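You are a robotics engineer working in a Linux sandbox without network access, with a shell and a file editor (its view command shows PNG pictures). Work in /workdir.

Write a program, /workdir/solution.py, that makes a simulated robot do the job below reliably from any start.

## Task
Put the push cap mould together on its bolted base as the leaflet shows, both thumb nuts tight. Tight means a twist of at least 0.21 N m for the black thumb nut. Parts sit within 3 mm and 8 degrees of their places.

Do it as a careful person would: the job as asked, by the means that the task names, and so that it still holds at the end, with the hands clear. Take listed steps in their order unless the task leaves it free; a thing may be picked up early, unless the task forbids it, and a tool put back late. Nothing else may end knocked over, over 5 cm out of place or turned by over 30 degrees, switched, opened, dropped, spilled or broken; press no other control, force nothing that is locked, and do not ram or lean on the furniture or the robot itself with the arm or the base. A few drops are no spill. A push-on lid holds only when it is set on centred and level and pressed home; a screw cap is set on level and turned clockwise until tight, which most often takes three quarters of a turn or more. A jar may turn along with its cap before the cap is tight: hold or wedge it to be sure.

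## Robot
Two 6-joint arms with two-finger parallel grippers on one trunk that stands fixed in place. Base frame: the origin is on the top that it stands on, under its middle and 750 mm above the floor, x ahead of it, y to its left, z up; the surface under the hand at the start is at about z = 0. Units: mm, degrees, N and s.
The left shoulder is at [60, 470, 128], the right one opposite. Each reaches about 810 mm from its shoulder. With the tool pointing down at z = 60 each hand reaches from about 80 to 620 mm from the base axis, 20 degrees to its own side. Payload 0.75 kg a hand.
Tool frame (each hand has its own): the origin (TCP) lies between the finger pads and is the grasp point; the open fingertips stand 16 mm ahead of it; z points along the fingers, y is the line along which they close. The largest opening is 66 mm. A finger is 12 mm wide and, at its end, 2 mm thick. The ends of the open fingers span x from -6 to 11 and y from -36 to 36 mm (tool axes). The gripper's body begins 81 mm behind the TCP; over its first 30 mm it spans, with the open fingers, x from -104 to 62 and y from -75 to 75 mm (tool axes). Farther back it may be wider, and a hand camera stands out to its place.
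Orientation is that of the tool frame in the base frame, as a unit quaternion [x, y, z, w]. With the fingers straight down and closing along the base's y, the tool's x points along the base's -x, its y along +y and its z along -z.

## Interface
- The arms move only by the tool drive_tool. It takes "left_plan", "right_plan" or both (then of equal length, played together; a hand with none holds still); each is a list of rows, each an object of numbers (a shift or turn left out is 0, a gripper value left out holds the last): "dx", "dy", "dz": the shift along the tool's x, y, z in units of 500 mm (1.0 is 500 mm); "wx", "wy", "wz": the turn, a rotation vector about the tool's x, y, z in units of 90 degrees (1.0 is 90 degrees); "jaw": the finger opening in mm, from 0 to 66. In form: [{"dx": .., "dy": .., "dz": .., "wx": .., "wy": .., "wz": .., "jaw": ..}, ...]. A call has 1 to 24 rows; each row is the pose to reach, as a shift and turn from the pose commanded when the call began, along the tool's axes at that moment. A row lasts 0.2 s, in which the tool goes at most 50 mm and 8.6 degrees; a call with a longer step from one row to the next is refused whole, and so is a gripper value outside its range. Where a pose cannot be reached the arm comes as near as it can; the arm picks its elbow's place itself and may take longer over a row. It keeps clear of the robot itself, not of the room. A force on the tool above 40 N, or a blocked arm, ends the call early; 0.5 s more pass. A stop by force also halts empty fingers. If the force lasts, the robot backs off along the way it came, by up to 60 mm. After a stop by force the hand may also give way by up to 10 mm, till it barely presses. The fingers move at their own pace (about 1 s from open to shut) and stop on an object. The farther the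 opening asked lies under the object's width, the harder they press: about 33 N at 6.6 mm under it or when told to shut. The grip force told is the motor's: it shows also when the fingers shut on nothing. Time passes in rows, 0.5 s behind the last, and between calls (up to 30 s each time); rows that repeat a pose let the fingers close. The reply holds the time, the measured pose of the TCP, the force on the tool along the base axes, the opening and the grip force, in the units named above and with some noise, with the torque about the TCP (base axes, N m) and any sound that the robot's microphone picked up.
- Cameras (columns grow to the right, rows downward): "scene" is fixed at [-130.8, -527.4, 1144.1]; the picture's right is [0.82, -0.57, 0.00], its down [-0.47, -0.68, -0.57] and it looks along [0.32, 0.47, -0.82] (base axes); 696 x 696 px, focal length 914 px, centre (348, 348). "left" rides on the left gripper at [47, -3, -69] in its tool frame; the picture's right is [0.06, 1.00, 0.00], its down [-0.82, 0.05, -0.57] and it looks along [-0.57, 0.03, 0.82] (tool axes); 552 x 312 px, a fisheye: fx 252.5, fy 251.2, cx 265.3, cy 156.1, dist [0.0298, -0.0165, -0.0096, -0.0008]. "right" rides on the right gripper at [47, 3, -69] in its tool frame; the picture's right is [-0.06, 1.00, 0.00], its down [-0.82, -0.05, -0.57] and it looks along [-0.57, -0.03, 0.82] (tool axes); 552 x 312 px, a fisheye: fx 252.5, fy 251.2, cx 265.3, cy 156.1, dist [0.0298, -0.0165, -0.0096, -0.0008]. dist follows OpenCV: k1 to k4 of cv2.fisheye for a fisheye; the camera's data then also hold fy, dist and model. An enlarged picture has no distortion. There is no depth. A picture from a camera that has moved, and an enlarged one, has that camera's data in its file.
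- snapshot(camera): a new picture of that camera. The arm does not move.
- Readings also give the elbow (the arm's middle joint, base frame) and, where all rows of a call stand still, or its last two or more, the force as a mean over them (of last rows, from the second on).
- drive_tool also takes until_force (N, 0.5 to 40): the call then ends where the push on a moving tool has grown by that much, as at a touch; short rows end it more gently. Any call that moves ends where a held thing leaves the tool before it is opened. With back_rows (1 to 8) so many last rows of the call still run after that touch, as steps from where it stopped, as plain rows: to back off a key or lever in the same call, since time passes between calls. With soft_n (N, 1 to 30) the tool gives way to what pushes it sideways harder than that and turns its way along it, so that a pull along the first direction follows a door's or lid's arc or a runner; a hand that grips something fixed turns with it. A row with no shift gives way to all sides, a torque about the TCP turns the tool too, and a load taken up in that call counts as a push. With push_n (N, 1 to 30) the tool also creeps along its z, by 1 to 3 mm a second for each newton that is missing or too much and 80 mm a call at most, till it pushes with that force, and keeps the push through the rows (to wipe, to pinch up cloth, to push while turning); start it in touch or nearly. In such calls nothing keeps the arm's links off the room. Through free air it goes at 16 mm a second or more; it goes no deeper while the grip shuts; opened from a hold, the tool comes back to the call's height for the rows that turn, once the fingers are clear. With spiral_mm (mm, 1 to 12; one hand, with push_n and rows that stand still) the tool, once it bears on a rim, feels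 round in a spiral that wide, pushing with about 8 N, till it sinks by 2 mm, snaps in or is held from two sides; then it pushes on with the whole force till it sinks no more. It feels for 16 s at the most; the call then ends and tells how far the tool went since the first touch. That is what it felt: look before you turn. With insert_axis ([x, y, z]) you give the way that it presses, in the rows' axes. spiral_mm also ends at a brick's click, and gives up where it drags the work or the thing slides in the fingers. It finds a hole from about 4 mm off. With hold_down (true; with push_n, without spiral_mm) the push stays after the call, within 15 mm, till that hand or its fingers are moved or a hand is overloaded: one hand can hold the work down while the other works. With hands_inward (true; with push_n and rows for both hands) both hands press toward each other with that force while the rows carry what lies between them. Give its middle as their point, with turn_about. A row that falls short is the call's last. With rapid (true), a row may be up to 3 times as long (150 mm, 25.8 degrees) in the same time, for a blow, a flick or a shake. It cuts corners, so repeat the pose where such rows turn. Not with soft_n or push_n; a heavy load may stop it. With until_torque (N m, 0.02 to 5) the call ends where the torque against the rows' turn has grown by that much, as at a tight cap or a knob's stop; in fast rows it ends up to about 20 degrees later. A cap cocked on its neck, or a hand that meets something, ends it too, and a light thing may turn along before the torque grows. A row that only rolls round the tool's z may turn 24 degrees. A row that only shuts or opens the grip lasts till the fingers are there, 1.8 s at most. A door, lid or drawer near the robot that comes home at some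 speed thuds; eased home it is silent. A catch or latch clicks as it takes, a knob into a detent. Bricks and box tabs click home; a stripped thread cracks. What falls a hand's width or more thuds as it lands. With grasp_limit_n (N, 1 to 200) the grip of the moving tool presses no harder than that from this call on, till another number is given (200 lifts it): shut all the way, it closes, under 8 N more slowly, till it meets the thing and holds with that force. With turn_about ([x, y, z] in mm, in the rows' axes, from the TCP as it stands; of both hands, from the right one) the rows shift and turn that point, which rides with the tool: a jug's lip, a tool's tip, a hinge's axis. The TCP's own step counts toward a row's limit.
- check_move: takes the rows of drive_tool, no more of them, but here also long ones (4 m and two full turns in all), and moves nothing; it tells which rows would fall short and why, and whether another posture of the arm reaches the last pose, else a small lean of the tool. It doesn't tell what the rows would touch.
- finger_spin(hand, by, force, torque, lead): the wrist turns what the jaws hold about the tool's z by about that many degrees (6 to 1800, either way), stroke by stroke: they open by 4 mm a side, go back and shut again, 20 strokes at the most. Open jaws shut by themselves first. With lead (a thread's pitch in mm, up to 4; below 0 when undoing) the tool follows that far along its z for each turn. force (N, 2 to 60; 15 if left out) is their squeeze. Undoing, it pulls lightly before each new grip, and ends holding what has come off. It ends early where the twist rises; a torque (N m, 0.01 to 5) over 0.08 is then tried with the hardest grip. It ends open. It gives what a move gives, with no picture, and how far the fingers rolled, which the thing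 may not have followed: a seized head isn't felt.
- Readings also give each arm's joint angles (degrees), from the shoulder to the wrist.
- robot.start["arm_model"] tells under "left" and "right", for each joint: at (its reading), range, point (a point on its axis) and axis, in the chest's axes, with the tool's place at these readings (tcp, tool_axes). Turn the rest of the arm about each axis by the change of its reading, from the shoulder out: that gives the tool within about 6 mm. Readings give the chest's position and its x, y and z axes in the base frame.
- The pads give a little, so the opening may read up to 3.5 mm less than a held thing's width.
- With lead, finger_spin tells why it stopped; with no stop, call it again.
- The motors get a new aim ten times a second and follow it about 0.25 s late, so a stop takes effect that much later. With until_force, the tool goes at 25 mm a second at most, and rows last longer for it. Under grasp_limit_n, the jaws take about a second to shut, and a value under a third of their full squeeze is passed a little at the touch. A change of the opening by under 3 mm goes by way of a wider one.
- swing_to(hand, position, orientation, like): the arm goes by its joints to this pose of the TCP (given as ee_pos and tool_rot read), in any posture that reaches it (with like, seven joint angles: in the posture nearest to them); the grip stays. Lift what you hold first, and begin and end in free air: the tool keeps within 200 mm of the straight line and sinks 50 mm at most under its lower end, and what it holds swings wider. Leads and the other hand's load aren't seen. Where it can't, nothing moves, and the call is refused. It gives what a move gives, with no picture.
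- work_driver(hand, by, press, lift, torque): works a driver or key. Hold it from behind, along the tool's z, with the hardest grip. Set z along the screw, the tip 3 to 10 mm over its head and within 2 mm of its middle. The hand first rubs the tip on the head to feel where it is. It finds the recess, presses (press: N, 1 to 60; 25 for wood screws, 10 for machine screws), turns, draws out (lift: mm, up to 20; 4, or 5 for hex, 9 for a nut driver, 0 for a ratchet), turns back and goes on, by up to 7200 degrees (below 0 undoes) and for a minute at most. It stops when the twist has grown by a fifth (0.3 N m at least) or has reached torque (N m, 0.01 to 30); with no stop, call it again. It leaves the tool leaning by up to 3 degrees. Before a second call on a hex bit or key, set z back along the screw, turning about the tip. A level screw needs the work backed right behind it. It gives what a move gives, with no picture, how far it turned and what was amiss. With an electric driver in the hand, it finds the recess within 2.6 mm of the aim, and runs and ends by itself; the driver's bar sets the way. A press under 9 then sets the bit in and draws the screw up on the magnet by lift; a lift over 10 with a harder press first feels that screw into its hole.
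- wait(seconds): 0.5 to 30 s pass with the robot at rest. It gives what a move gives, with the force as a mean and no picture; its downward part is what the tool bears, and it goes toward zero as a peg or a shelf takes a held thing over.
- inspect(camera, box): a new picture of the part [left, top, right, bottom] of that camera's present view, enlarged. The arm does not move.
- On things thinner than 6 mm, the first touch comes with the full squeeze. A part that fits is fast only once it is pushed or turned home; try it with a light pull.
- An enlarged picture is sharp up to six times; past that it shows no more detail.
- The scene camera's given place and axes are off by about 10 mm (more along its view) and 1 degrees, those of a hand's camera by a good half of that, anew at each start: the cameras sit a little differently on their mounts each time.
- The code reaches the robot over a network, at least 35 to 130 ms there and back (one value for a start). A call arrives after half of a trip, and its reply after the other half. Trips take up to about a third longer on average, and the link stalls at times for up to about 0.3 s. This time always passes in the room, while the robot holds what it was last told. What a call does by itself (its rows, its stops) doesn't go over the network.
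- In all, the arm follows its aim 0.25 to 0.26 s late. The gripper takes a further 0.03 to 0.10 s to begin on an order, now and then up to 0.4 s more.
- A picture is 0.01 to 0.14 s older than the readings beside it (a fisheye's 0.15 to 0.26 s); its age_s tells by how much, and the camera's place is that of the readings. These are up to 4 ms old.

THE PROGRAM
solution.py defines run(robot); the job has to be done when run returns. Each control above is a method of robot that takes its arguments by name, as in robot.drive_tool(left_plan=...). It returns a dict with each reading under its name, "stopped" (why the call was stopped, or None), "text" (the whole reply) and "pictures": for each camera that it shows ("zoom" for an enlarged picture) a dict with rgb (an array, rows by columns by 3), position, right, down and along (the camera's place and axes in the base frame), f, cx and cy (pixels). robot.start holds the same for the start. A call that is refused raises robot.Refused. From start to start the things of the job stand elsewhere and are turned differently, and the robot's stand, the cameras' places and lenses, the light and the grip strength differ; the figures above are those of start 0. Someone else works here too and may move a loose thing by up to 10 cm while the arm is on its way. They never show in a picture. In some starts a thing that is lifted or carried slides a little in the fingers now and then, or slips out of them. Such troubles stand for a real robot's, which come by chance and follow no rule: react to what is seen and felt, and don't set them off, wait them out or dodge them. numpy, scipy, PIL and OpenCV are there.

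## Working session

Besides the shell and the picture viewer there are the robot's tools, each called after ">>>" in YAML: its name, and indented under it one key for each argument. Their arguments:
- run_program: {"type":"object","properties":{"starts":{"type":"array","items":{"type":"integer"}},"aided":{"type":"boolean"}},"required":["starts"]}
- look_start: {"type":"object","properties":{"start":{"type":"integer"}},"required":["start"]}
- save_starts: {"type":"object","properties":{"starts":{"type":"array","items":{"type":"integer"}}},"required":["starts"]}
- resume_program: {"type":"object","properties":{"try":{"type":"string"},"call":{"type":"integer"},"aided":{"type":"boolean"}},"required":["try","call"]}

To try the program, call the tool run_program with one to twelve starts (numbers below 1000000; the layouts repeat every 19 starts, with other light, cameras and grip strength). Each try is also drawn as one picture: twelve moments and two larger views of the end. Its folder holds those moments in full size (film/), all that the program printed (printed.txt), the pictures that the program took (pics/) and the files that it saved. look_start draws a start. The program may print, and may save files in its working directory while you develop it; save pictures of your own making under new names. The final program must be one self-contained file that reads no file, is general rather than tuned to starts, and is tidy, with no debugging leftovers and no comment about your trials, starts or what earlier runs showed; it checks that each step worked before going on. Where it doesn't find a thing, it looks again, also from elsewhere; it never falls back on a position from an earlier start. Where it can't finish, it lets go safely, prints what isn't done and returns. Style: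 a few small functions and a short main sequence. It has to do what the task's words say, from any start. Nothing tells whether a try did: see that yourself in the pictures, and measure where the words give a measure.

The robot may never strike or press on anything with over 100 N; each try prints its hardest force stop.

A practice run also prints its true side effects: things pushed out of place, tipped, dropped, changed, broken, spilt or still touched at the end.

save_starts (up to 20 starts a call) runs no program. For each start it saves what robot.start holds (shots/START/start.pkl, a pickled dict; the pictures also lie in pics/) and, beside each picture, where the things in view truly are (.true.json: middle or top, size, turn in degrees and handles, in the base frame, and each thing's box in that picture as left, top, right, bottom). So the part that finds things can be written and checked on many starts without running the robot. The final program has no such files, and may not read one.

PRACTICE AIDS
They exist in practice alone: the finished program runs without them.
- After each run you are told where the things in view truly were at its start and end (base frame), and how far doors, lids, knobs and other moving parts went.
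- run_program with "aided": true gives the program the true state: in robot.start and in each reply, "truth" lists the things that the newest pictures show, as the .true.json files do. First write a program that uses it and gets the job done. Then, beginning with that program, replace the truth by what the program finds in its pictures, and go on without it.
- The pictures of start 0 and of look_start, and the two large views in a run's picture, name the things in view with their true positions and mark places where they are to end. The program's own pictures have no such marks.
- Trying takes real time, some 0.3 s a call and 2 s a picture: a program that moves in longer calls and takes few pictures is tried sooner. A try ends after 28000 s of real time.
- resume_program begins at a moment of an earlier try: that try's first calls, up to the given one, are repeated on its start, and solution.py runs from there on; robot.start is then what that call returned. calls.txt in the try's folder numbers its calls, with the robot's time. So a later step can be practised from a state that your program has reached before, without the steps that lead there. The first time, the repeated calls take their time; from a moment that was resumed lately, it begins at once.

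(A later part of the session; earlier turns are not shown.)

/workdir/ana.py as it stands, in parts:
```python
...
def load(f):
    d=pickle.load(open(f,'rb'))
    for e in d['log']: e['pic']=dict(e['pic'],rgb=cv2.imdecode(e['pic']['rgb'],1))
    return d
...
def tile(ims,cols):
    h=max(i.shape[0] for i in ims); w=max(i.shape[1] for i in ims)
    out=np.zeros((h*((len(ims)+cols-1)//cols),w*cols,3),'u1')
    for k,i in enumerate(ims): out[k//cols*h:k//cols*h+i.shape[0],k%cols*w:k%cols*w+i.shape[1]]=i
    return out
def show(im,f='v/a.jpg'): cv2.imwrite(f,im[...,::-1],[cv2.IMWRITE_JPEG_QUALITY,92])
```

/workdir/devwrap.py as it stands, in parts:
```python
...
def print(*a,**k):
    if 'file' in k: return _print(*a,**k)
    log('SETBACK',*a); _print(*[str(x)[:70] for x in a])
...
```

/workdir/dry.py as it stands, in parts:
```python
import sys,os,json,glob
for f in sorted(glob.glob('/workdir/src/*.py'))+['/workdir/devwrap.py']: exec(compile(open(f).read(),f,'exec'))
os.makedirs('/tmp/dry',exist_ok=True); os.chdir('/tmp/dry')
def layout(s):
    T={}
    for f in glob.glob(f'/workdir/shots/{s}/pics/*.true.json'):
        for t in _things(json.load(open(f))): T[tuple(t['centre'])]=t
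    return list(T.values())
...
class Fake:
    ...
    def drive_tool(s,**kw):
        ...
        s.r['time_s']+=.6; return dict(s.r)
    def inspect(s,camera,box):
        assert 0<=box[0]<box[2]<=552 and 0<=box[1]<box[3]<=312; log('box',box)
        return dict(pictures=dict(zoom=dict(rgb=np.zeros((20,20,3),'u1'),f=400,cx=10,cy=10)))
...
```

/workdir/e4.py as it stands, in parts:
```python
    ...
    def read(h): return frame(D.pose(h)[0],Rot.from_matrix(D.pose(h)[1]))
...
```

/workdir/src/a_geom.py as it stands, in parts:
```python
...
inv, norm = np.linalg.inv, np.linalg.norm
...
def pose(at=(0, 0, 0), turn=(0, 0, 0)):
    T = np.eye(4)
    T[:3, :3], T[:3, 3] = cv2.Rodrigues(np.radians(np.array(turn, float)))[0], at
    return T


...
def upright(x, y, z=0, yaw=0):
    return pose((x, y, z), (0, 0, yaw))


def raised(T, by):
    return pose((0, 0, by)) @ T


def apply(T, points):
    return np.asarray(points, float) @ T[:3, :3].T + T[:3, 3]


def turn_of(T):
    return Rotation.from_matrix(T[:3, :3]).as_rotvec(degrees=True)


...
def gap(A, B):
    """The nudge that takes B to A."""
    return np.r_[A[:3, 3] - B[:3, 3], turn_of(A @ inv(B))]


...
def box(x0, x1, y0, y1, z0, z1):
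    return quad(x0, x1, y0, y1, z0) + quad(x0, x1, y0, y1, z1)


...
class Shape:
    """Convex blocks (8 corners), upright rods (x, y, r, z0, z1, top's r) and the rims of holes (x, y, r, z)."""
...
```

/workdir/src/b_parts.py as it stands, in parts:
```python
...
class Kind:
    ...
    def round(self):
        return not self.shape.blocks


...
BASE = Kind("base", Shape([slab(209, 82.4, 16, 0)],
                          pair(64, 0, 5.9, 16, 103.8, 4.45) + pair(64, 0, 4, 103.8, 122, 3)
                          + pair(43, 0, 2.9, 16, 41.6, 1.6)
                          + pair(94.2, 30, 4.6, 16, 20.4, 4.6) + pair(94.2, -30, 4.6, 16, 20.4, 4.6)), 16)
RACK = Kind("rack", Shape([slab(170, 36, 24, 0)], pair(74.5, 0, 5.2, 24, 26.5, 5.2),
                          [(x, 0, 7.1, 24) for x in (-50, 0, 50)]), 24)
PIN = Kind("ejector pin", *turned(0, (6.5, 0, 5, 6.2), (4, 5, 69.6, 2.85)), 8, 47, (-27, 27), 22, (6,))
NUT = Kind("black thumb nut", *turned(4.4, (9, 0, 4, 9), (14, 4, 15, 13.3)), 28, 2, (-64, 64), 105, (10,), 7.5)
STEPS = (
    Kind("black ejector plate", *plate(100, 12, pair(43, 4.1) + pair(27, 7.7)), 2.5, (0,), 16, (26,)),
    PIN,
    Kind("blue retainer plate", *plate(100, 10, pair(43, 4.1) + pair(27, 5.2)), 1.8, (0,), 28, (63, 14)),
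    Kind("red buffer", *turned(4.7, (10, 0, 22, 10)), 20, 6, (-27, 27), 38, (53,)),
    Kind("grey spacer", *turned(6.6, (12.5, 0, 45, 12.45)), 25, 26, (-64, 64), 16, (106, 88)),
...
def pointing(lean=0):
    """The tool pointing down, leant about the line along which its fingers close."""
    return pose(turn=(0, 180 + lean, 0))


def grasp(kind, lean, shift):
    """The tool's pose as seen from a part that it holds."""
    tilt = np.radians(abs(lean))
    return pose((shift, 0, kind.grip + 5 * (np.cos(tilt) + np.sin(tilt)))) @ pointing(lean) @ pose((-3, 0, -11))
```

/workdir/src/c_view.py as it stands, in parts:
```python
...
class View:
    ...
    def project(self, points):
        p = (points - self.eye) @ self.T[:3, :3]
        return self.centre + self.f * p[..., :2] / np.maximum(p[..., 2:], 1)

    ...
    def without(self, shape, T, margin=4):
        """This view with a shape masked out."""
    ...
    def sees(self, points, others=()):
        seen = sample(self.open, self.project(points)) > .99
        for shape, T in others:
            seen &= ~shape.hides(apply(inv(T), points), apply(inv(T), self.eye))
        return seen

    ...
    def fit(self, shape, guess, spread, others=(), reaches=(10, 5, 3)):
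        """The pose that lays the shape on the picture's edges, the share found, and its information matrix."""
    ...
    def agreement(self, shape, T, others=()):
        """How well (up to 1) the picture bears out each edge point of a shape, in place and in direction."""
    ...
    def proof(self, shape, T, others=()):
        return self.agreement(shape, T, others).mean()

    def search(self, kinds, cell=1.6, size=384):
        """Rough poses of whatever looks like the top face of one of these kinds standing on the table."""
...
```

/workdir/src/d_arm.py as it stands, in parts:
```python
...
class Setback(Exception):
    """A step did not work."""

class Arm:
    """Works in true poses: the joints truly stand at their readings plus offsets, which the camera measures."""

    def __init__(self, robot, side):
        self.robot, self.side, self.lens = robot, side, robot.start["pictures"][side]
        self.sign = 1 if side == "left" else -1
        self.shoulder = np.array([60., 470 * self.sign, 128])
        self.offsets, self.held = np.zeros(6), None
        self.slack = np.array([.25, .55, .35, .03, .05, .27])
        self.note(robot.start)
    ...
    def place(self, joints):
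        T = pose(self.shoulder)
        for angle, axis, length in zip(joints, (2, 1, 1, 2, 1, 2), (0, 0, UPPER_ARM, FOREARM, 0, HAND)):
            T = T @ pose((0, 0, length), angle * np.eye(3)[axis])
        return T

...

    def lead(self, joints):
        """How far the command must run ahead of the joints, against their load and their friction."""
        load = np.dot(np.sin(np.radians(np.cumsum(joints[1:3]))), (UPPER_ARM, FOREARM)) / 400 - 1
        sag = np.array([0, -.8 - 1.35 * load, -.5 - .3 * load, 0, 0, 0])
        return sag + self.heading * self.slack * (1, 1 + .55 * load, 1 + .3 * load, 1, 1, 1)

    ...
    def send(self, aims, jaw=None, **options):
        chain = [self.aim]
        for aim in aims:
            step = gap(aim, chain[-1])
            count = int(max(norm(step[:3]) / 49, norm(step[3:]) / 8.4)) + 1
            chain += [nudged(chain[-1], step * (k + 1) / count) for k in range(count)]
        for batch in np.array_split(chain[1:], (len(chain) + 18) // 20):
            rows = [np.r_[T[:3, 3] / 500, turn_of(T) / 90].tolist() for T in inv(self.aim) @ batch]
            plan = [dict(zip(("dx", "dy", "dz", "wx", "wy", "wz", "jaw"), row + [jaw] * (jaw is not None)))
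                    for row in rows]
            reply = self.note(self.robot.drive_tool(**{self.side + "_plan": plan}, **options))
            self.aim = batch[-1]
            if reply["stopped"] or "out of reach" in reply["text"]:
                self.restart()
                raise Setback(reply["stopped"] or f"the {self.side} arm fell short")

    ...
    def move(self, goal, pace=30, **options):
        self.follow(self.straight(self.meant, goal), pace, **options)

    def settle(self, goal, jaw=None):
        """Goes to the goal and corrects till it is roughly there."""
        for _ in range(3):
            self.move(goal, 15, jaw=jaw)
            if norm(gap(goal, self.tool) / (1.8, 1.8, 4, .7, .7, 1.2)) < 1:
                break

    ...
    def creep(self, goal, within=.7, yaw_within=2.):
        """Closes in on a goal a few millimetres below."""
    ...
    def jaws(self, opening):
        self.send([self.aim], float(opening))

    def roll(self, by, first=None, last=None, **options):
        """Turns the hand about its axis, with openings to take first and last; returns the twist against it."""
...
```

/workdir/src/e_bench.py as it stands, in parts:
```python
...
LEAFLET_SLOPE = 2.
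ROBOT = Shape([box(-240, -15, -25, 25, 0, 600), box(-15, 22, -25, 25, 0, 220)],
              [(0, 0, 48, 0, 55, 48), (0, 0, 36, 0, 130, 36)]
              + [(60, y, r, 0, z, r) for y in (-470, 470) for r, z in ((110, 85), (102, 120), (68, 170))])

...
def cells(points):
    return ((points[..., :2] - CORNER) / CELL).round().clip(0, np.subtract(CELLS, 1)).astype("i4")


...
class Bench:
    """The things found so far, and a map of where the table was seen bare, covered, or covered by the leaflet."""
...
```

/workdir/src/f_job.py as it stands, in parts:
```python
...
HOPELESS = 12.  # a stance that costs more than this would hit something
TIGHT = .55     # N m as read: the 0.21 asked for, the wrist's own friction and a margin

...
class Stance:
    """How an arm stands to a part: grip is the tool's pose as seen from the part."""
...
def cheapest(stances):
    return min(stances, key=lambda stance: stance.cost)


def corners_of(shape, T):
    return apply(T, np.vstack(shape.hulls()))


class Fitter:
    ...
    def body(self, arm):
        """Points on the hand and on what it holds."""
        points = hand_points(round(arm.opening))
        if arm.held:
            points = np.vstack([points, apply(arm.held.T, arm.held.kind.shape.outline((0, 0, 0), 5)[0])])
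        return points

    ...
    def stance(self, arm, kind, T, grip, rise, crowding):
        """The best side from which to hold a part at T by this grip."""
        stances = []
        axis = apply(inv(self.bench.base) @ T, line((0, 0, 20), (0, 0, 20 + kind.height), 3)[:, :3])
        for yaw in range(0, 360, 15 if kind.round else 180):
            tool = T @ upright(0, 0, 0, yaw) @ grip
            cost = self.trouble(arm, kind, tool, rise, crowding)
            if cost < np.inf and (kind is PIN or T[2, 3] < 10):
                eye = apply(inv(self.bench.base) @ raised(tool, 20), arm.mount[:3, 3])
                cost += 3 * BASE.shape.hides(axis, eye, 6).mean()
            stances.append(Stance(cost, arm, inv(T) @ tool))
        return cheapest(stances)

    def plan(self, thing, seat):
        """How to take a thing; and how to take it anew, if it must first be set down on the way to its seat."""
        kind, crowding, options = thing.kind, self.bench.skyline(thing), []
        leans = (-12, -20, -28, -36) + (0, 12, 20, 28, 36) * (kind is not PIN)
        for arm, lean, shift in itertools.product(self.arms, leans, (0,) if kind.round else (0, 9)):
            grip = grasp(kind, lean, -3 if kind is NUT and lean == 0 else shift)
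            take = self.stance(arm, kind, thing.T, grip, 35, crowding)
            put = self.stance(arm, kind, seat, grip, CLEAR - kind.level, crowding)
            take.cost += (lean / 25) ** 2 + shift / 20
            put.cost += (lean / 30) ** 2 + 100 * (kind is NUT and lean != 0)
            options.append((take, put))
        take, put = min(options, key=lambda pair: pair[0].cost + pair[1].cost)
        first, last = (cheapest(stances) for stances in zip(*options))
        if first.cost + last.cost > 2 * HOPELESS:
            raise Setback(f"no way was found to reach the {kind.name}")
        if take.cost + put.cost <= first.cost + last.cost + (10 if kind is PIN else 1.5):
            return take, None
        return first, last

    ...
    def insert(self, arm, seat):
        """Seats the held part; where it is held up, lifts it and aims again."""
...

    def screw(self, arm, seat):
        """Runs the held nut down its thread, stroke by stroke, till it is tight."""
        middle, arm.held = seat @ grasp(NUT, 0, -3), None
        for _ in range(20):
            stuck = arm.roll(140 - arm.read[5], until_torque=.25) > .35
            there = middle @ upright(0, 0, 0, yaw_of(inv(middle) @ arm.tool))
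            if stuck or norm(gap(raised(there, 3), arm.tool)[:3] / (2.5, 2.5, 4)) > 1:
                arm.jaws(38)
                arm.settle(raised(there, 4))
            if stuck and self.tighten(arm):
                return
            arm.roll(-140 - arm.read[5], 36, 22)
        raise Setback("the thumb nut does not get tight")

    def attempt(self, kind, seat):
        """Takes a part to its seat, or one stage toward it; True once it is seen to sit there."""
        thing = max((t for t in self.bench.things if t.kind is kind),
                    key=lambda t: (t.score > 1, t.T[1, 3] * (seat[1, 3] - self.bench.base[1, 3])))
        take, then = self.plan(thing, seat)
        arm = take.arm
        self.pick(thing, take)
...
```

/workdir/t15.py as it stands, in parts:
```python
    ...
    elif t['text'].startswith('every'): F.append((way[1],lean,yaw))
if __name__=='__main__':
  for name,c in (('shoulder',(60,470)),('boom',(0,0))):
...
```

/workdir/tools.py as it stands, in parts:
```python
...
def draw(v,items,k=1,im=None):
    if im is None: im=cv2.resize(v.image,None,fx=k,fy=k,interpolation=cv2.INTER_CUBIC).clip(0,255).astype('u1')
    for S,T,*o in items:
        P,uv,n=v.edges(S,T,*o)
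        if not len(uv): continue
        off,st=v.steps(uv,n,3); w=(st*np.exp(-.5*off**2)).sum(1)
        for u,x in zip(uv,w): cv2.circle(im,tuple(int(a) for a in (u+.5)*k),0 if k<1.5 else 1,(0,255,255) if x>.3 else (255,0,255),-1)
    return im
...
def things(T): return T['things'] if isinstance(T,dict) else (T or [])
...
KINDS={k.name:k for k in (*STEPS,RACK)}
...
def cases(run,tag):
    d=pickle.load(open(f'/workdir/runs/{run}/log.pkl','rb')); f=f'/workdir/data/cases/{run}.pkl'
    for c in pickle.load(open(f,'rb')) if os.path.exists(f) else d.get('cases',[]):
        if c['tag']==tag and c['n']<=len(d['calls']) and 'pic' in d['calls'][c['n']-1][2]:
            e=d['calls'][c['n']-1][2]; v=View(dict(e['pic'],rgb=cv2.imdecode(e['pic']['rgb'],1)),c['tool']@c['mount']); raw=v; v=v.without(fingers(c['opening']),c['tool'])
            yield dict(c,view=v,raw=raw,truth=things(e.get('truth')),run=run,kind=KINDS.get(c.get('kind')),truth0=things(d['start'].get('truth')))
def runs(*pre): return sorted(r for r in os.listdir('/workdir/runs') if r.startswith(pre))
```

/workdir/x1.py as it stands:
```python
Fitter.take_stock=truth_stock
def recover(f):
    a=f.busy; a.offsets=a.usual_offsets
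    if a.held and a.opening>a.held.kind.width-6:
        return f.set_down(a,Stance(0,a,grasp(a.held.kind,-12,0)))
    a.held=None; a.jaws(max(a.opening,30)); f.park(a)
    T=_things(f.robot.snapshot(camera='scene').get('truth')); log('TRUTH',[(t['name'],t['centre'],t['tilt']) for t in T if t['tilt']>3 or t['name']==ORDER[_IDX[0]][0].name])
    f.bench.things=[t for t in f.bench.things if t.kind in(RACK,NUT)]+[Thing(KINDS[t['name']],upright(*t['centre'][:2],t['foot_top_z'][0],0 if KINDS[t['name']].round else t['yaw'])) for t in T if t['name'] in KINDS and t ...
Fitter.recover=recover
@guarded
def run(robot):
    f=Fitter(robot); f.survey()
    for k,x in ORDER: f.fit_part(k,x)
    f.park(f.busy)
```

```bash
cd /workdir && cat > solution.py <<'E'
import numpy as np
def run(robot):
    f=open('log.txt','w'); tot=0
    def go(by,jaw=0.,n=None,**k):
        nonlocal tot
        n=n or int(abs(by)/23)+1
        r=robot.drive_tool(right_plan=[{'wz':by*(i+1)/n/90,'jaw':jaw} for i in range(n)],**k); tot+=by
        s=robot.inspect(camera='right',box=[180,100,360,280]); T=s['truth']; T=T['things'] if isinstance(T,dict) else T
        nut=[t for t in T if 'nut' in t['name'] and t['centre'][2]>100]
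        print(tot,r['right_joint angles'][-1],'tq',r['right_torque'][2],'F',r['right_contact_force'][:2],r['right_ee_pos'],r['right_opening'],[(t['yaw'],t['centre'][2]) for t in nut],(r['stopped'] or '')[:60],file=f,flush=True)
    go(140)
    for k in range(30): go(3)
E
```

```text
(no output)
```

>>> resume_program:
  try: "023_start18"
  call: 550
  aided: true

```text
start 18: the program ran to its end; ended at 956 s after 62 calls; force stops 0; side effects: mo nut0 is still touched; picture: runs/025_start18/film.png
truly, at the start (base frame, mm): black ejector plate middle [104.0, -73.0, 6.0], turned 179.0 degrees; blue retainer plate middle [337.0, 135.0, 5.0], turned -78.0 degrees; silver core plate middle [464.0, 121.0, 8.0], turned -95.0 degrees; gold cavity plate middle [482.0, -79.0, 10.0], turned -91.0 degrees; ejector pin middle [480.0, -250.0, 39.0], turned -90.0 degrees; red buffer middle [189.0, 182.0, 11.0], turned -91.0 degrees; grey spacer middle [405.0, -227.0, 22.0], turned 80.0 degrees; copper core middle [386.0, -425.0, 11.0], turned 123.0 degrees; brass guide bush middle [407.0, -163.0, 13.0], turned 26.0 degrees; ejector pin middle [480.0, -300.0, 39.0], turned -90.0 degrees; red buffer middle [411.0, 265.0, 11.0], turned -99.0 degrees; grey spacer middle [382.0, -53.0, 22.0], turned 4.0 degrees; copper core middle [158.0, -255.0, 11.0], turned 59.0 degrees; brass guide bush middle [410.0, -274.0, 13.0], turned -1.0 degrees; steel sprue bush middle [468.0, -428.0, 16.0], turned 111.0 degrees; black thumb nut middle [212.0, -38.0, 8.0], turned -16.0 degrees
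truly, at the end (base frame, mm): black ejector plate middle [305.0, -49.0, 22.0], turned -90.0 degrees; blue retainer plate middle [305.0, -50.0, 33.0], turned -90.0 degrees; silver core plate middle [305.0, -50.0, 69.0], turned -90.0 degrees; gold cavity plate middle [305.0, -49.0, 87.0], turned -90.0 degrees; ejector pin middle [305.0, -23.0, 57.0], turned -59.0 degrees; red buffer middle [305.0, -77.0, 49.0], turned -90.0 degrees; grey spacer middle [305.0, -114.0, 38.0], turned 119.0 degrees; brass guide bush middle [305.0, 14.0, 92.0], turned 57.0 degrees; red buffer middle [305.0, -23.0, 49.0], turned -146.0 degrees; grey spacer middle [305.0, 15.0, 38.0], turned 31.0 degrees; brass guide bush middle [305.0, -114.0, 92.0], turned 26.0 degrees; steel sprue bush middle [305.0, -49.0, 93.0], turned 165.0 degrees; black thumb nut middle [305.0, -114.0, 112.0], turned 8.0 degrees; black handle collar middle [480.0, 482.0, 63.0], turned 90.0 degrees; red push cap middle [335.0, 460.0, 9.0], turned -90.0 degrees; black valve stopper middle [380.0, 555.0, 14.0], turned -90.0 degrees
```

```bash
cd /workdir; cat runs/025*/log.txt
```

```text
140 0.0 tq 0.23 F [-1.2, -3.5] [305.3, -111.6, 121.5] 26.3 [(46.0, 112.0)] 
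143 3.2 tq 0.29 F [-5.6, -9.2] [305.3, -111.6, 121.5] 26.3 [(43.0, 112.0)] 
146 5.8 tq 0.3 F [0.5, -0.7] [305.4, -111.5, 121.5] 26.3 [(41.0, 112.0)] 
149 9.2 tq 0.31 F [-1.9, -3.8] [305.4, -111.4, 121.4] 26.3 [(38.0, 112.0)] 
152 12.0 tq 0.3 F [-1.4, -4.5] [305.4, -111.3, 121.4] 26.2 [(36.0, 112.0)] 
155 14.9 tq 0.31 F [-0.2, -2.4] [305.5, -111.3, 121.4] 26.2 [(33.0, 112.0)] 
158 18.2 tq 0.34 F [-0.2, -4.3] [305.5, -111.2, 121.4] 26.2 [(31.0, 112.0)] 
161 20.7 tq 0.37 F [3.9, 2.9] [305.5, -111.2, 121.4] 26.6 [(28.0, 112.0)] 
164 24.1 tq 0.38 F [-1.1, -3.5] [305.5, -111.2, 121.4] 26.6 [(25.0, 112.0)] 
167 26.8 tq 0.42 F [0.7, -0.2] [305.5, -111.1, 121.4] 26.7 [(23.0, 112.0)] 
170 30.2 tq 0.42 F [-0.7, -2.7] [305.4, -111.2, 121.4] 26.7 [(20.0, 112.0)] 
173 32.6 tq 0.43 F [1.9, 2.2] [305.1, -111.3, 121.4] 26.9 [(19.0, 112.0)] 
176 36.0 tq 0.41 F [-0.6, -1.2] [304.6, -111.9, 121.2] 26.9 [(19.0, 112.0)] 
179 38.7 tq 0.46 F [2.6, 2.2] [304.0, -111.8, 121.5] 26.8 [(18.0, 112.0)] 
182 41.6 tq 0.38 F [-1.8, -4.1] [303.4, -112.0, 121.3] 26.9 [(18.0, 112.0)] 
185 44.9 tq 0.34 F [-0.4, -2.0] [302.7, -111.9, 121.4] 27.1 [(18.0, 112.0)] 
188 47.6 tq 0.39 F [-0.4, -1.0] [302.0, -112.0, 121.6] 26.5 [(18.0, 112.0)] 
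191 50.7 tq 0.31 F [-1.4, -1.6] [301.3, -111.7, 121.5] 26.4 [(17.0, 112.0)] 
194 53.7 tq 0.35 F [-3.8, -4.7] [300.8, -111.6, 121.5] 26.2 [(17.0, 112.0)] 
197 57.3 tq 0.32 F [-5.2, -7.1] [300.1, -111.5, 121.6] 26.2 [(17.0, 112.0)] 
200 60.1 tq 0.21 F [-3.0, -3.8] [299.0, -111.4, 121.7] 25.9 [(16.0, 112.0)] 
203 63.0 tq 0.46 F [-1.5, -1.7] [298.8, -111.1, 121.7] 25.8 [(15.0, 112.0)] 
206 65.9 tq 0.45 F [-1.4, 0.1] [299.0, -110.7, 121.6] 25.8 [(12.0, 112.0)] 
209 68.7 tq 0.47 F [-5.7, -8.1] [298.7, -110.4, 121.6] 25.7 [(11.0, 112.0)] 
212 71.5 tq 0.48 F [1.5, 4.3] [298.8, -110.2, 121.5] 25.7 [(8.0, 112.0)] 
215 75.0 tq 0.33 F [-5.2, -5.9] [298.0, -109.5, 121.5] 25.2 [(8.0, 112.0)] 
218 78.5 tq 0.08 F [-8.0, -9.0] [297.0, -108.6, 121.5] 24.3 [(8.0, 112.0)] 
221 81.2 tq 0.17 F [-6.5, -6.2] [296.7, -108.2, 121.4] 23.7 [(8.0, 112.0)] 
224 84.5 tq 0.24 F [-6.0, -4.8] [296.2, -107.6, 121.4] 23.1 [(8.0, 112.0)] 
227 87.3 tq 0.23 F [-4.0, -2.7] [295.8, -107.1, 121.4] 22.7 [(8.0, 112.0)] 
230 89.9 tq 0.24 F [-5.0, -1.9] [295.6, -106.1, 121.5] 22.2 [(8.0, 112.0)] 
```

```bash
cd /workdir
python3 - <<'E'
def sub(f,*pairs):
    s=open('/workdir/src/'+f).read()
    for a,b in zip(pairs[::2],pairs[1::2]):
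        assert s.count(a)==1,(f,a,s.count(a)); s=s.replace(a,b)
    open('/workdir/src/'+f,'w').write(s)
open('/workdir/ed.py','w').write('''def sub(f,*pairs):
    f=f if f.startswith('/') else '/workdir/src/'+f; s=open(f).read()
    for a,b in zip(pairs[::2],pairs[1::2]):
        assert s.count(a)==1,(f,a,s.count(a)); s=s.replace(a,b)
    open(f,'w').write(s)
def redef(f,name,text):
    """replaces a function or method"""
    import ast
    f='/workdir/src/'+f; s=open(f).read(); L=s.split('\\n')
    n=[x for x in ast.walk(ast.parse(s)) if isinstance(x,ast.FunctionDef) and x.name==name]; assert len(n)==1,(name,len(n))
    L[n[0].lineno-1:n[0].end_lineno+(not text)]=text.strip('\\n').split('\\n') if text else []
    open(f,'w').write('\\n'.join(L))
''')
import sys; sys.path.insert(0,'/workdir')
from ed import *
sub('e_bench.py','''ROBOT = Shape([box(-240, -15, -25, 25, 0, 600), box(-15, 22, -25, 25, 0, 220)],
              [(0, 0, 48, 0, 55, 48), (0, 0, 36, 0, 130, 36)]
              + [(60, y, r, 0, z, r) for y in (-470, 470) for r, z in ((110, 85), (102, 120), (68, 170))])''',
'''ROBOT = Shape([box(-240, x, -20, 20, 0, z) for x, z in ((19, 125), (10, 160), (0, 220), (-20, 600))],
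              [(0, 0, r, 0, z, r) for r, z in ((45, 50), (40, 62), (29, 100))]
              + [(60, y, r, 0, z, r) for y in (-470, 470) for r, z in ((105, 18), (68, 170))])''')
sub('d_arm.py','''class Arm:
''','''def row(T, jaw=None):
    """A shift and turn as the robot takes it."""
    values = np.r_[T[:3, 3] / 500, turn_of(T) / 90].tolist() + [jaw] * (jaw is not None)
    return dict(zip(("dx", "dy", "dz", "wx", "wy", "wz", "jaw"), values))


class Arm:
''','''            rows = [np.r_[T[:3, 3] / 500, turn_of(T) / 90].tolist() for T in inv(self.aim) @ batch]
            plan = [dict(zip(("dx", "dy", "dz", "wx", "wy", "wz", "jaw"), row + [jaw] * (jaw is not None)))
                    for row in rows]
''','''            plan = [row(T, jaw) for T in inv(self.aim) @ batch]
''','''    def lead(self, joints):''','''    def allowed(self, T):
        """Whether the robot lets the tool come this near to its own body, with a little to spare."""
        toward = min(self.shoulder[:2] - T[:2, 3], -T[:2, 3], key=norm)
        if norm(toward) > 210:
            return True
        joints = self.joints(upright(*toward * 4 / norm(toward), -3) @ T) - self.offsets
        plan = [row(inv(self.aim) @ raised(self.place(joints + self.lead(joints)), by)) for by in (120, 0)]
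        answer = self.robot.check_move(**{self.side + "_plan": plan})["text"]
        return "no clear posture" not in answer and "row 2: the arm would meet" not in answer

    def lead(self, joints):''')
sub('b_parts.py','''def grasp(kind, lean, shift):
    """The tool's pose as seen from a part that it holds."""
    tilt = np.radians(abs(lean))
    return pose((shift, 0, kind.grip + 5 * (np.cos(tilt) + np.sin(tilt)))) @ pointing(lean) @ pose((-3, 0, -11))''',
'''def grasp(kind, lean):
    """The tool's pose as seen from a part that it holds; a nut that is to be turned lies on the tool's axis."""
    tilt, aside = np.radians(abs(lean)), 0 if kind.thread and not lean else -3
    return pose((0, 0, kind.grip + 5 * (np.cos(tilt) + np.sin(tilt)))) @ pointing(lean) @ pose((aside, 0, -11))''')
sub('f_job.py','''        return cheapest(stances)

    def plan''','''        stances.sort(key=lambda stance: stance.cost)
        return next((s for s in stances if s.cost > HOPELESS or arm.allowed(T @ s.grip)), Stance(np.inf, arm, grip))

    def plan''','''(0, 12, 20, 28, 36) * (kind is not PIN)
        for arm, lean, shift in itertools.product(self.arms, leans, (0,) if kind.round else (0, 9)):
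            grip = grasp(kind, lean, -3 if kind is NUT and lean == 0 else shift)
''','''(0, 6, 12, 20, 28, 36) * (kind is not PIN)
        for arm, lean in itertools.product(self.arms, leans):
            grip = grasp(kind, lean)
''',' + shift / 20','',
'TIGHT = .55     # N m as read: the 0.21 asked for, the wrist\'s own friction and a margin','TIGHT = .21     # N m')
redef('f_job.py','tighten','''
    def regrip(self, arm, middle):
        """Lets go of the nut and takes it anew, centred, deep and with room to turn."""
        arm.jaws(48)
        arm.move(raised(arm.tool, 22), 15)
        there = middle @ upright(0, 0, 0, -arm.joints(middle)[5] - 30 + arm.read[5] % 20)
        arm.settle(raised(there, 20), 42.)
        arm.move(raised(there, 2), 8)
        arm.creep(there, within=1.3)
        arm.jaws(0)
        if abs(arm.opening - NUT.width) > 4:
            raise Setback("the fingers missed the thumb nut")

    def tighten(self, arm, friction):
        """Turns on by degrees, till the nut is well tight or the fingers roll off it; returns its twist."""
        start, twists = arm.tool, [0, 0]
        while len(twists) < 20 and min(twists[-2:]) < 1.6 * TIGHT and norm(gap(arm.tool, start)[:2]) < 2.5:
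            twists.append(arm.roll(3) - friction)
        return max(min(pair) for pair in itertools.pairwise(twists) if max(pair) < np.inf)
''')
redef('f_job.py','screw','''
    def screw(self, arm, seat):
        """Runs the gripped nut down its thread, stroke by stroke, till it is tight."""
        middle, arm.held, idle, twists = seat @ grasp(NUT, 0), None, [.16], []
        for _ in range(22):
            drag = arm.roll(140 - arm.read[5], until_torque=.12)
            off = norm(gap(raised(middle, 2), arm.tool)[:3] / (3, 3, 4.5)) > 1
            if off or drag > .3:
                self.regrip(arm, middle)
            while drag > .3:
                twists.append(self.tighten(arm, np.median(idle)))
                if max(twists) > 1.5 * TIGHT or len(twists) >= 4 and max(twists) > 1.1 * TIGHT:
                    return
                if twists[-1] < .4 * TIGHT or len(twists) > 8:
                    break
                self.regrip(arm, middle)
            idle += [drag] * (drag < .3)
            arm.roll(-140 - arm.read[5], 36, 0)
        raise Setback("the thumb nut does not get tight")
''')
sub('/workdir/dry.py','    def inspect(s','    def check_move(s,**k): return dict(s.r,text="")\n    def inspect(s')
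E
sed -i 's/grasp(a.held.kind,-12,0)/grasp(a.held.kind,-12)/' x1.py
(python3 dry.py 0 1 2 3 4 5 6 7 8 9 > /tmp/d1.txt 2>&1 &) ; python3 dry.py 10 11 12 13 14 15 16 17 18 > /tmp/d2.txt 2>&1; sleep 20; cat /tmp/d1.txt /tmp/d2.txt | sed 's/ 0\.[0-4]//g' | cut -c1-330
```

```text
S 0
pla l6 
pin r-12 
pin r-28 1.3 
pla l6 
buf l0 
buf l6 
spa r0 
spa l0 
pla l0 
cor r-12 
cor r0 >
cor l0 
pla l-12 
bus r0 
bus r-12 >
bus l0 
bus r-12 
nut r0 
calls 651 t 640 cpu 13

S 1
pla l6 
pin r-12 
pin r-28 1.3 
pla l6 
buf l0 
buf l6 
spa r0 
spa r0 >
spa l0 
pla l0 
cor r-12 
cor l0 
pla l-12 0.7 
bus r0 
bus r0 >
bus l0 
bus r-12 
nut r0 
calls 636 t 648 cpu 24

S 2
pla l6 
pin r-12 
pin r-28 1.3 
pla l6 
buf l0 
buf l6 
spa r0 
spa l0 
pla l0 
cor r-12 
cor r-20 0.6 
pla l-20 1.7 
bus r-12 
bus l0 
bus r-12 
nut l0 
calls 425 t 600 cpu 33

S 3
pla l6 
pin r-12 
pin r-28 1.3 
pla l6 
buf l0 
buf l6 
spa r0 
spa l0 
pla l0 
cor r-12 
cor r-20 0.7 
pla l0 
bus r0 
bus r0 >
bus l0 
bus r-12 
nut r0 
calls 498 t 623 cpu 42

S 4
pla l6 
pin r-12 
pin r-20 0.6 
pla l6 
buf l0 
buf l6 
spa r0 
spa r0 >
spa l0 
pla l0 
cor r0 
cor l0 
pla l-12 
bus r0 
bus l-12 0.8 
bus r-12 
nut r-12 0.7 >
nut r0 
calls 711 t 647 cpu 54

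S 5
pla l6 
pin r-12 
pin r-20 0.6 
pla l6 
buf l6 
buf l6 
spa r0 
spa l0 
pla l0 
cor r-12 
cor l-12 0.8 
pla l0 
bus r0 
bus r0 >
bus l0 
bus r-12 
nut r0 
calls 521 t 620 cpu 64

S 6
pla l6 
pin r-12 
pin r-28 1.3 
pla l6 
buf l0 
buf l6 1.0 
spa r0 
spa l0 
pla l0 
cor r-12 
cor l0 
pla r-12 0.5 
bus r0 
bus r0 >
bus l0 
bus r-12 
nut r0 
calls 516 t 627 cpu 74

S 7
pla l6 
pin r-12 
pin r-28 1.3 
pla l6 
buf l-12 0.5 
buf l6 
spa r0 
spa l0 
pla l0 
cor r-12 
cor l0 
pla l-20 0.9 
bus r0 
bus l-12 
bus r-12 
nut l-20 2.2 >
nut r0 
calls 520 t 629 cpu 83

S 8
pla l6 
pin r-12 
pin r-28 1.3 
pla l6 
buf l0 
buf l6 
spa r0 
spa l0 
pla l0 
cor r-12 
cor l0 
pla l-12 
bus r0 
bus r0 >
bus l0 
bus r-12 
nut r0 
calls 514 t 619 cpu 93

S 9
pla l6 
pin r-12 
pin r-12 
pla l6 
buf r6 0.6 
buf l6 
spa r0 
spa r-12 
pla l0 
cor r0 
cor r0 
pla l0 
bus r0 
bus r-12 
bus r0 
nut r0 
calls 740 t 599 cpu 102

S 10
pla l6 
pin r-12 
pin r-28 1.3 
pla l6 
buf l0 
buf l6 
spa r0 
spa r-12 >
spa l0 
pla l0 
cor r-12 
cor l0 
pla l6 0.7 
bus r0 
bus r0 >
bus l0 
bus r-12 
nut r0 
calls 634 t 650 cpu 12

S 11
pla l6 
pin r-28 1.3 
pin r-36 2.1 
pla l6 
buf l0 
buf l6 
spa r-20 1.4 
spa l-12 
pla l0 
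cor r-20 0.7 
cor l-12 
pla l0 
bus l0 
bus l0 
bus r0 >
bus l0 
nut r0 >
nut l0 
calls 611 t 654 cpu 24

S 12
pla l6 
pin r-12 
pin r-28 1.3 
pla l6 
buf l0 
buf l6 
spa r0 
spa r0 >
spa l0 
pla l0 
cor r-12 
cor r-20 0.7 
pla l-12 1.2 
bus r0 
bus l0 
bus r-12 
nut r0 
calls 531 t 629 cpu 33

S 13
pla l6 
pin r-28 1.3 
pin r-36 2.1 
pla l6 
buf l0 
buf l6 
spa l0 
spa l0 
pla l0 
cor r-20 0.7 
cor l0 
pla l-12 
bus r-12 
bus l0 
bus r0 >
bus l0 
nut r0 >
nut l0 
calls 593 t 652 cpu 45

S 14
pla l6 
pin r-12 
pin r-28 1.3 
pla l6 
buf l0 
buf l6 
spa r0 
spa r0 >
spa l0 
pla l0 
cor r-12 
cor r-20 0.6 
pla l0 
bus r0 
bus r0 >
bus l0 
bus r-12 
nut r0 
calls 607 t 638 cpu 56

S 15
pla l6 
pin r-12 
pin r-28 1.3 
pla l6 
buf l0 
buf l6 
spa r0 
spa l0 
pla l0 
cor l0 
cor l0 1.1 
pla l-20 1.6 
bus r0 
bus r0 >
bus l0 
bus r-12 
nut r0 
calls 531 t 611 cpu 66

S 16
pla l6 
pin r-12 
pin r-12 
pla l6 0.6 
buf l-12 
buf l6 
spa r0 
spa l0 
pla l0 
cor r0 
cor r-12 
pla r0 
bus r0 
bus r-12 
bus r0 
nut r0 
calls 446 t 581 cpu 74

S 17
pla l6 
pin r-12 
pin r-28 1.3 
pla l6 
buf l0 
buf l6 
spa r-12 
spa l0 
pla l0 
cor r-12 
cor l0 
pla l0 
bus r-20 0.7 
bus r0 >
bus l0 
bus r-12 
nut r0 
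calls 559 t 621 cpu 83

S 18
pla r6 
pin r-12 
pin r-12 
pla l0 >
pla r6 
buf l-20 0.7 
buf l12 
spa r0 
spa r-12 
pla l-12 0.5 
cor r0 
cor r0 
pla r-12 
bus r0 
bus r-12 
bus r0 
nut r0 
calls 488 t 610 cpu 92
```

```bash
cd /workdir && cat > t17.py <<'E'
# candidates in survey views
from tools import *
import sys
def layout(run,C):
    s=int(run.split('start')[1])%19; T=[]
    for L in [c['truth'] for c in C]+[C[0]['truth0']]+[things(json.load(open(f))) for f in glob.glob(f'/workdir/shots/{s}/pics/*.true.json')]:
        for t in L:
            if not any(norm(np.subtract(t['centre'],u['centre']))<5 for u in T): T.append(t)
    return T
LOOSE=[k for k in STEPS if k is not PIN]+[RACK]
if __name__=='__main__':
  out=[]
  for r in runs('017','018','022','023')[int(sys.argv[1])::2]:
    C=list(cases(r,'survey'))[:14]
    if not C: continue
    L=layout(r,C); t0=time.process_time(); n=0
    for i,c in enumerate(C):
        v=c['view'].without(BASE.shape,c['base'],0)
        for kind,G in v.search(LOOSE):
            T=v.fit(kind.shape,G,(3,3,1.5,.4,.4,3),reaches=(5,3))[0]; a=v.agreement(kind.shape,T); n+=1
            near=min(L,key=lambda t:norm(T[:2,3]-t['centre'][:2])); d=norm(T[:2,3]-near['centre'][:2])
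            out.append(dict(run=r,i=i,kind=kind.name,T=T,G=G,proof=a.mean(),n=len(a),near=near['name'],d=d))
    print(r,len([t for t in L if t['name'] in KINDS]),n,round(time.process_time()-t0),end='; ')
  pickle.dump(out,open(f'data/cand{sys.argv[1]}.pkl','wb'))
E
export OMP_NUM_THREADS=1 OPENBLAS_NUM_THREADS=1; python3 t17.py 0 & python3 t17.py 1; wait
python3 - <<'E'
import sys; sys.path.insert(0,'/workdir')
from tools import *
C=list(cases('023_start16','survey'))[:14]
show(tile([cv2.resize((c['view'].image*(.5+.5*c['view'].open[...,None])).astype('u1'),(320,320),interpolation=cv2.INTER_AREA) for c in C],5))
E
```

```text
017_start11 16 921 13; 017_start4 16 923 11; 018_start1 16 931 12; 018_start3 16 983 12; 022_start10 16 1004 11; 022_start13 16 944 12; 022_start8 16 947 12; 023_start0 16 963 12; 023_start10 16 980 12; 023_start13 16 935 12; 023_start16 16 882 11; 023_start18 16 1049 12; 017_start2 16 927 12; 017_start7 16 992 12; 018_start26 16 977 12; 018_start6 16 967 12; 022_start12 16 907 11; 022_start14 16 984 12; 022_start9 16 843 11; 023_start1 16 938 12; 023_start12 16 919 12; 023_start15 16 949 12; 023_start17 16 964 12; 023_start2 16 922 11; 
```

View /workdir/v/a.jpg

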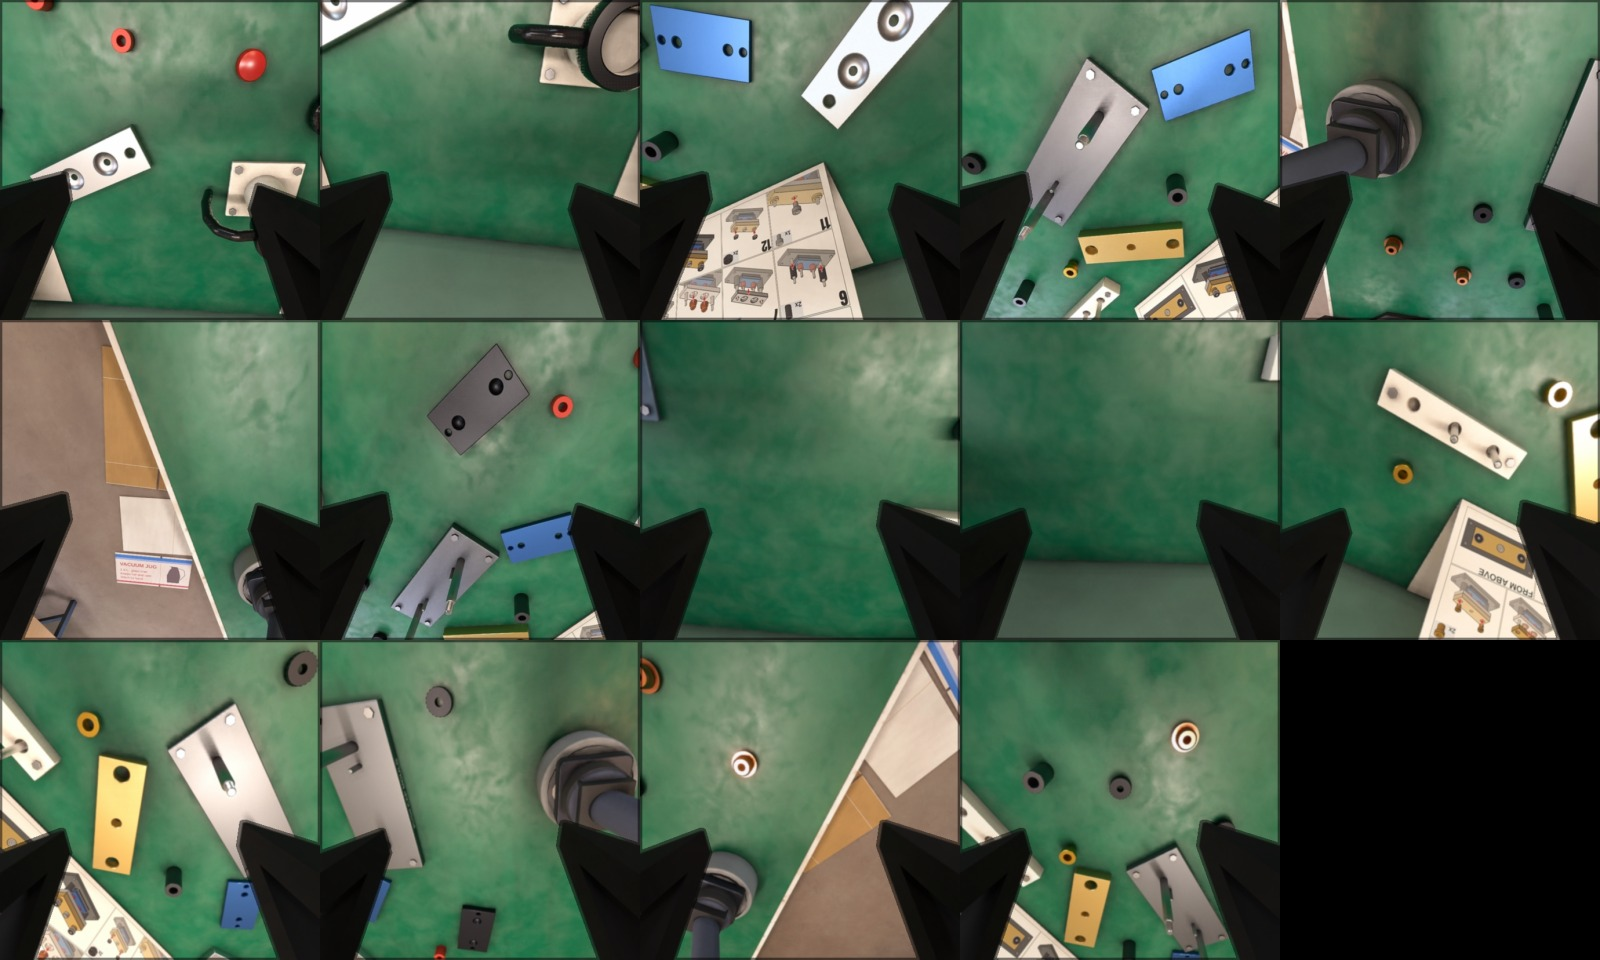

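```bash
cd /workdir && cat > t18.py <<'E'
from t17 import *
D=pickle.load(open('data/cand0.pkl','rb'))+pickle.load(open('data/cand1.pkl','rb'))
D=[d for d in D if d['run']!='023_start15']
if __name__=='__main__':
  for k in LOOSE:
    tp=[d for d in D if d['kind']==k.name and d['near']==k.name and d['d']<9]; cross=[d for d in D if d['kind']==k.name and d['near']!=k.name and d['near'] in KINDS and d['d']<16]; fp=[d for d in D if d['kind']==k.name and d['d']>16]
    print(k.name[:12].ljust(12),len(tp),*[np.percentile([d['proof'] for d in x] or [0],q) for x,q in((tp,[2,10,50,90]),(cross,[50,90,99]),(fp,[90,99,100]))])
  for r in sorted({d['run'] for d in D}):
    C=list(cases(r,'survey'))[:14]; L=layout(r,C); o=[]
    for t in L:
        if t['name'] in KINDS and 'pin' not in t['name']:
            k=KINDS[t['name']]; P=corners_of(k.shape,upright(*t['centre'][:2],0,t['yaw'])); vis=sum(c['view'].sees(P).mean()>.7 for c in C)
            p=sorted([round(d['proof'],2) for d in D if d['run']==r and d['kind']==k.name and norm(d['T'][:2,3]-t['centre'][:2])<10])
            if max(p,default=0)<.55 or vis<1: o.append('%s %s vis%d %s'%(k.name,t['centre'][:2],vis,[float(x) for x in p]))
    print(r,*o)
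  cov=sum(c['view'].sees(Bench().ground+(0,0,15)).astype(int) for c in C)
  im=cv2.applyColorMap((cov*50).clip(0,255).astype('u1'),cv2.COLORMAP_VIRIDIS)[...,::-1].copy()
  for s in range(19):
    for f in glob.glob(f'/workdir/shots/{s}/pics/*.true.json'):
        for t in things(json.load(open(f))): cv2.circle(im,tuple(int(x) for x in cells(np.array(t['centre']))[::-1]),2,(255,0,0) if t['name'] in KINDS else (255,255,255),-1)
  show(cv2.resize(im[::-1,::-1],None,fx=1.5,fy=1.5))
E
python3 t18.py
```

```text
black ejecto 48 [0.43 0.65 0.75 0.83] [0.44 0.71 0.75] [0.49 0.58 0.67]
blue retaine 46 [0.66 0.69 0.77 0.89] [0.52 0.72 0.76] [0.46 0.56 0.67]
red buffer   91 [0.64 0.8  0.86 0.9 ] [0.22 0.47 0.59] [0.28 0.39 0.47]
grey spacer  127 [0.61 0.67 0.77 0.84] [0.2  0.3  0.53] [0.25 0.37 0.72]
silver core  48 [0.62 0.68 0.78 0.9 ] [0.42 0.5  0.54] [0.34 0.38 0.42]
copper core  121 [0.32 0.66 0.8  0.89] [0.15 0.26 0.34] [0.19 0.3  0.39]
gold cavity  81 [0.57 0.62 0.77 0.83] [0.56 0.67 0.71] [0.44 0.5  0.56]
brass guide  115 [0.25 0.56 0.68 0.78] [0.26 0.4  0.48] [0.24 0.36 0.48]
steel sprue  42 [0.28 0.32 0.44 0.6 ] [0.23 0.43 0.52] [0.23 0.33 0.4 ]
black thumb  85 [0.23 0.63 0.75 0.82] [0.22 0.41 0.51] [0.34 0.79 0.86]
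rack         0 [0. 0. 0. 0.] [0.7  0.78 0.8 ] [0.36 0.49 0.54]
017_start11 black ejector plate [205.0, 507.0] vis0 [] steel sprue bush [154.0, -178.0] vis2 [0.32, 0.53]
017_start2 steel sprue bush [545.0, -252.0] vis1 [0.45]
017_start4 silver core plate [199.0, 325.0] vis0 [0.82]
017_start7 blue retainer plate [219.0, 382.0] vis0 []
018_start1 steel sprue bush [582.0, -251.0] vis1 [0.44]
018_start26 blue retainer plate [219.0, 382.0] vis0 [0.69]
018_start3 steel sprue bush [444.0, -80.0] vis4 [0.39, 0.46]
018_start6
022_start10 red buffer [153.0, 358.0] vis1 [] brass guide bush [406.0, -327.0] vis3 [0.09] grey spacer [574.0, -264.0] vis1 []
022_start12 black ejector plate [108.0, 324.0] vis0 [0.68] steel sprue bush [390.0, -377.0] vis1 [0.48]
022_start13
022_start14 red buffer [138.0, 341.0] vis1 []
022_start8 steel sprue bush [178.0, -250.0] vis3 [0.36, 0.54]
022_start9 black ejector plate [208.0, 360.0] vis0 [] copper core [104.0, -334.0] vis0 [] brass guide bush [227.0, -381.0] vis0 [] black thumb nut [170.0, -347.0] vis0 []
023_start0 blue retainer plate [215.0, 447.0] vis0 [] steel sprue bush [153.0, -138.0] vis2 [0.41, 0.42]
023_start1 steel sprue bush [582.0, -251.0] vis1 [0.44]
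023_start10 red buffer [153.0, 358.0] vis1 [] grey spacer [218.0, -277.0] vis2 [] brass guide bush [406.0, -327.0] vis3 [0.1] grey spacer [574.0, -264.0] vis1 [] copper core [401.0, -259.0] vis3 []
023_start12 black ejector plate [108.0, 324.0] vis0 [] grey spacer [430.0, -276.0] vis1 [0.53] steel sprue bush [390.0, -377.0] vis1 [0.49]
023_start13
023_start16 steel sprue bush [211.0, -383.0] vis0 []
023_start17 steel sprue bush [120.0, -155.0] vis2 [0.47, 0.51]
023_start18 steel sprue bush [468.0, -428.0] vis2 [0.35, 0.39]
023_start2 steel sprue bush [545.0, -252.0] vis1 [0.44]
```

View /workdir/v/a.jpg

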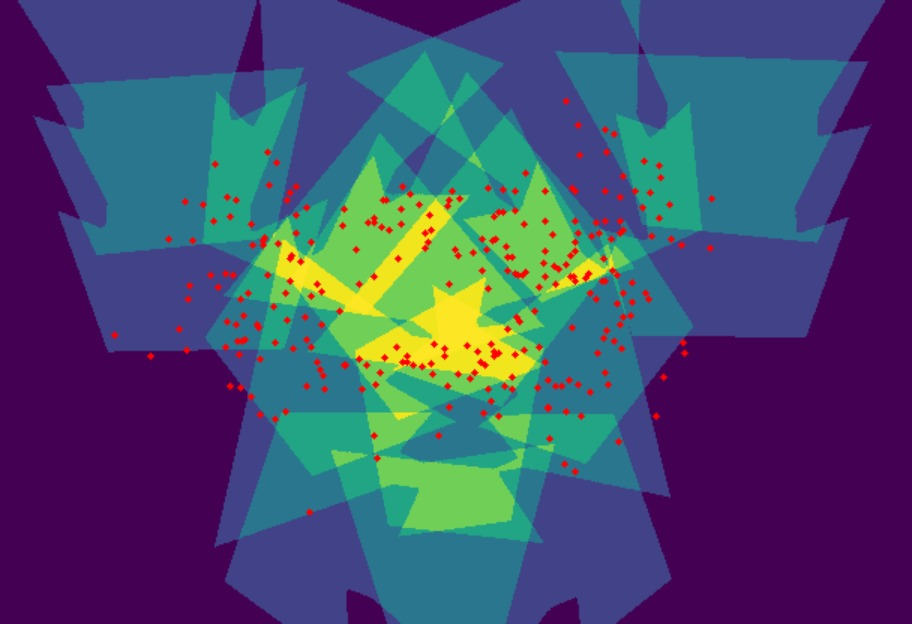

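```bash
cd /workdir && cat > t19.py <<'E'
from t18 import *
import functools
@functools.lru_cache(3)
def SV(r): return list(cases(r,'survey'))[:14]
def crop(v,k,T,half=36,z=2,lines=True):
    c=v.project(apply(T,(0,0,k.height/2))).round().astype(int); im=np.pad(draw(v,[(k.shape,T)] if lines else [],z),((200,200),(200,200),(0,0)))
    return im[200+(c[1]-half)*z:200+(c[1]+half)*z,200+(c[0]-half)*z:200+(c[0]+half)*z].copy()
if __name__=='__main__':
  ims=[]; k=KINDS['steel sprue bush']
  for d in [d for d in D if d['kind']==d['near']==k.name and d['d']<9][::2]:
    v=SV(d['run'])[d['i']]['view']; a=crop(v,k,d['T'],28,3,False); cv2.putText(a,'%.2f'%d['proof'],(2,14),0,.5,(255,255,0)); ims+=[a,crop(v,k,d['T'],28,3)]
  for r in ('023_start1','023_start2','023_start18'):
    for c in cases(r,'close'):
        if c['kind'] is k: ims+=[cv2.resize(crop(c['view'],k,c['T'],130,1,l),(168,168),interpolation=cv2.INTER_AREA) for l in (0,)]; print(c['view'].proof(k.shape,c['T']))
  show(tile(ims,8))
E
python3 t19.py
```

```text
0.5561122585395233
0.47362529174658474
0.4645579707616575
```

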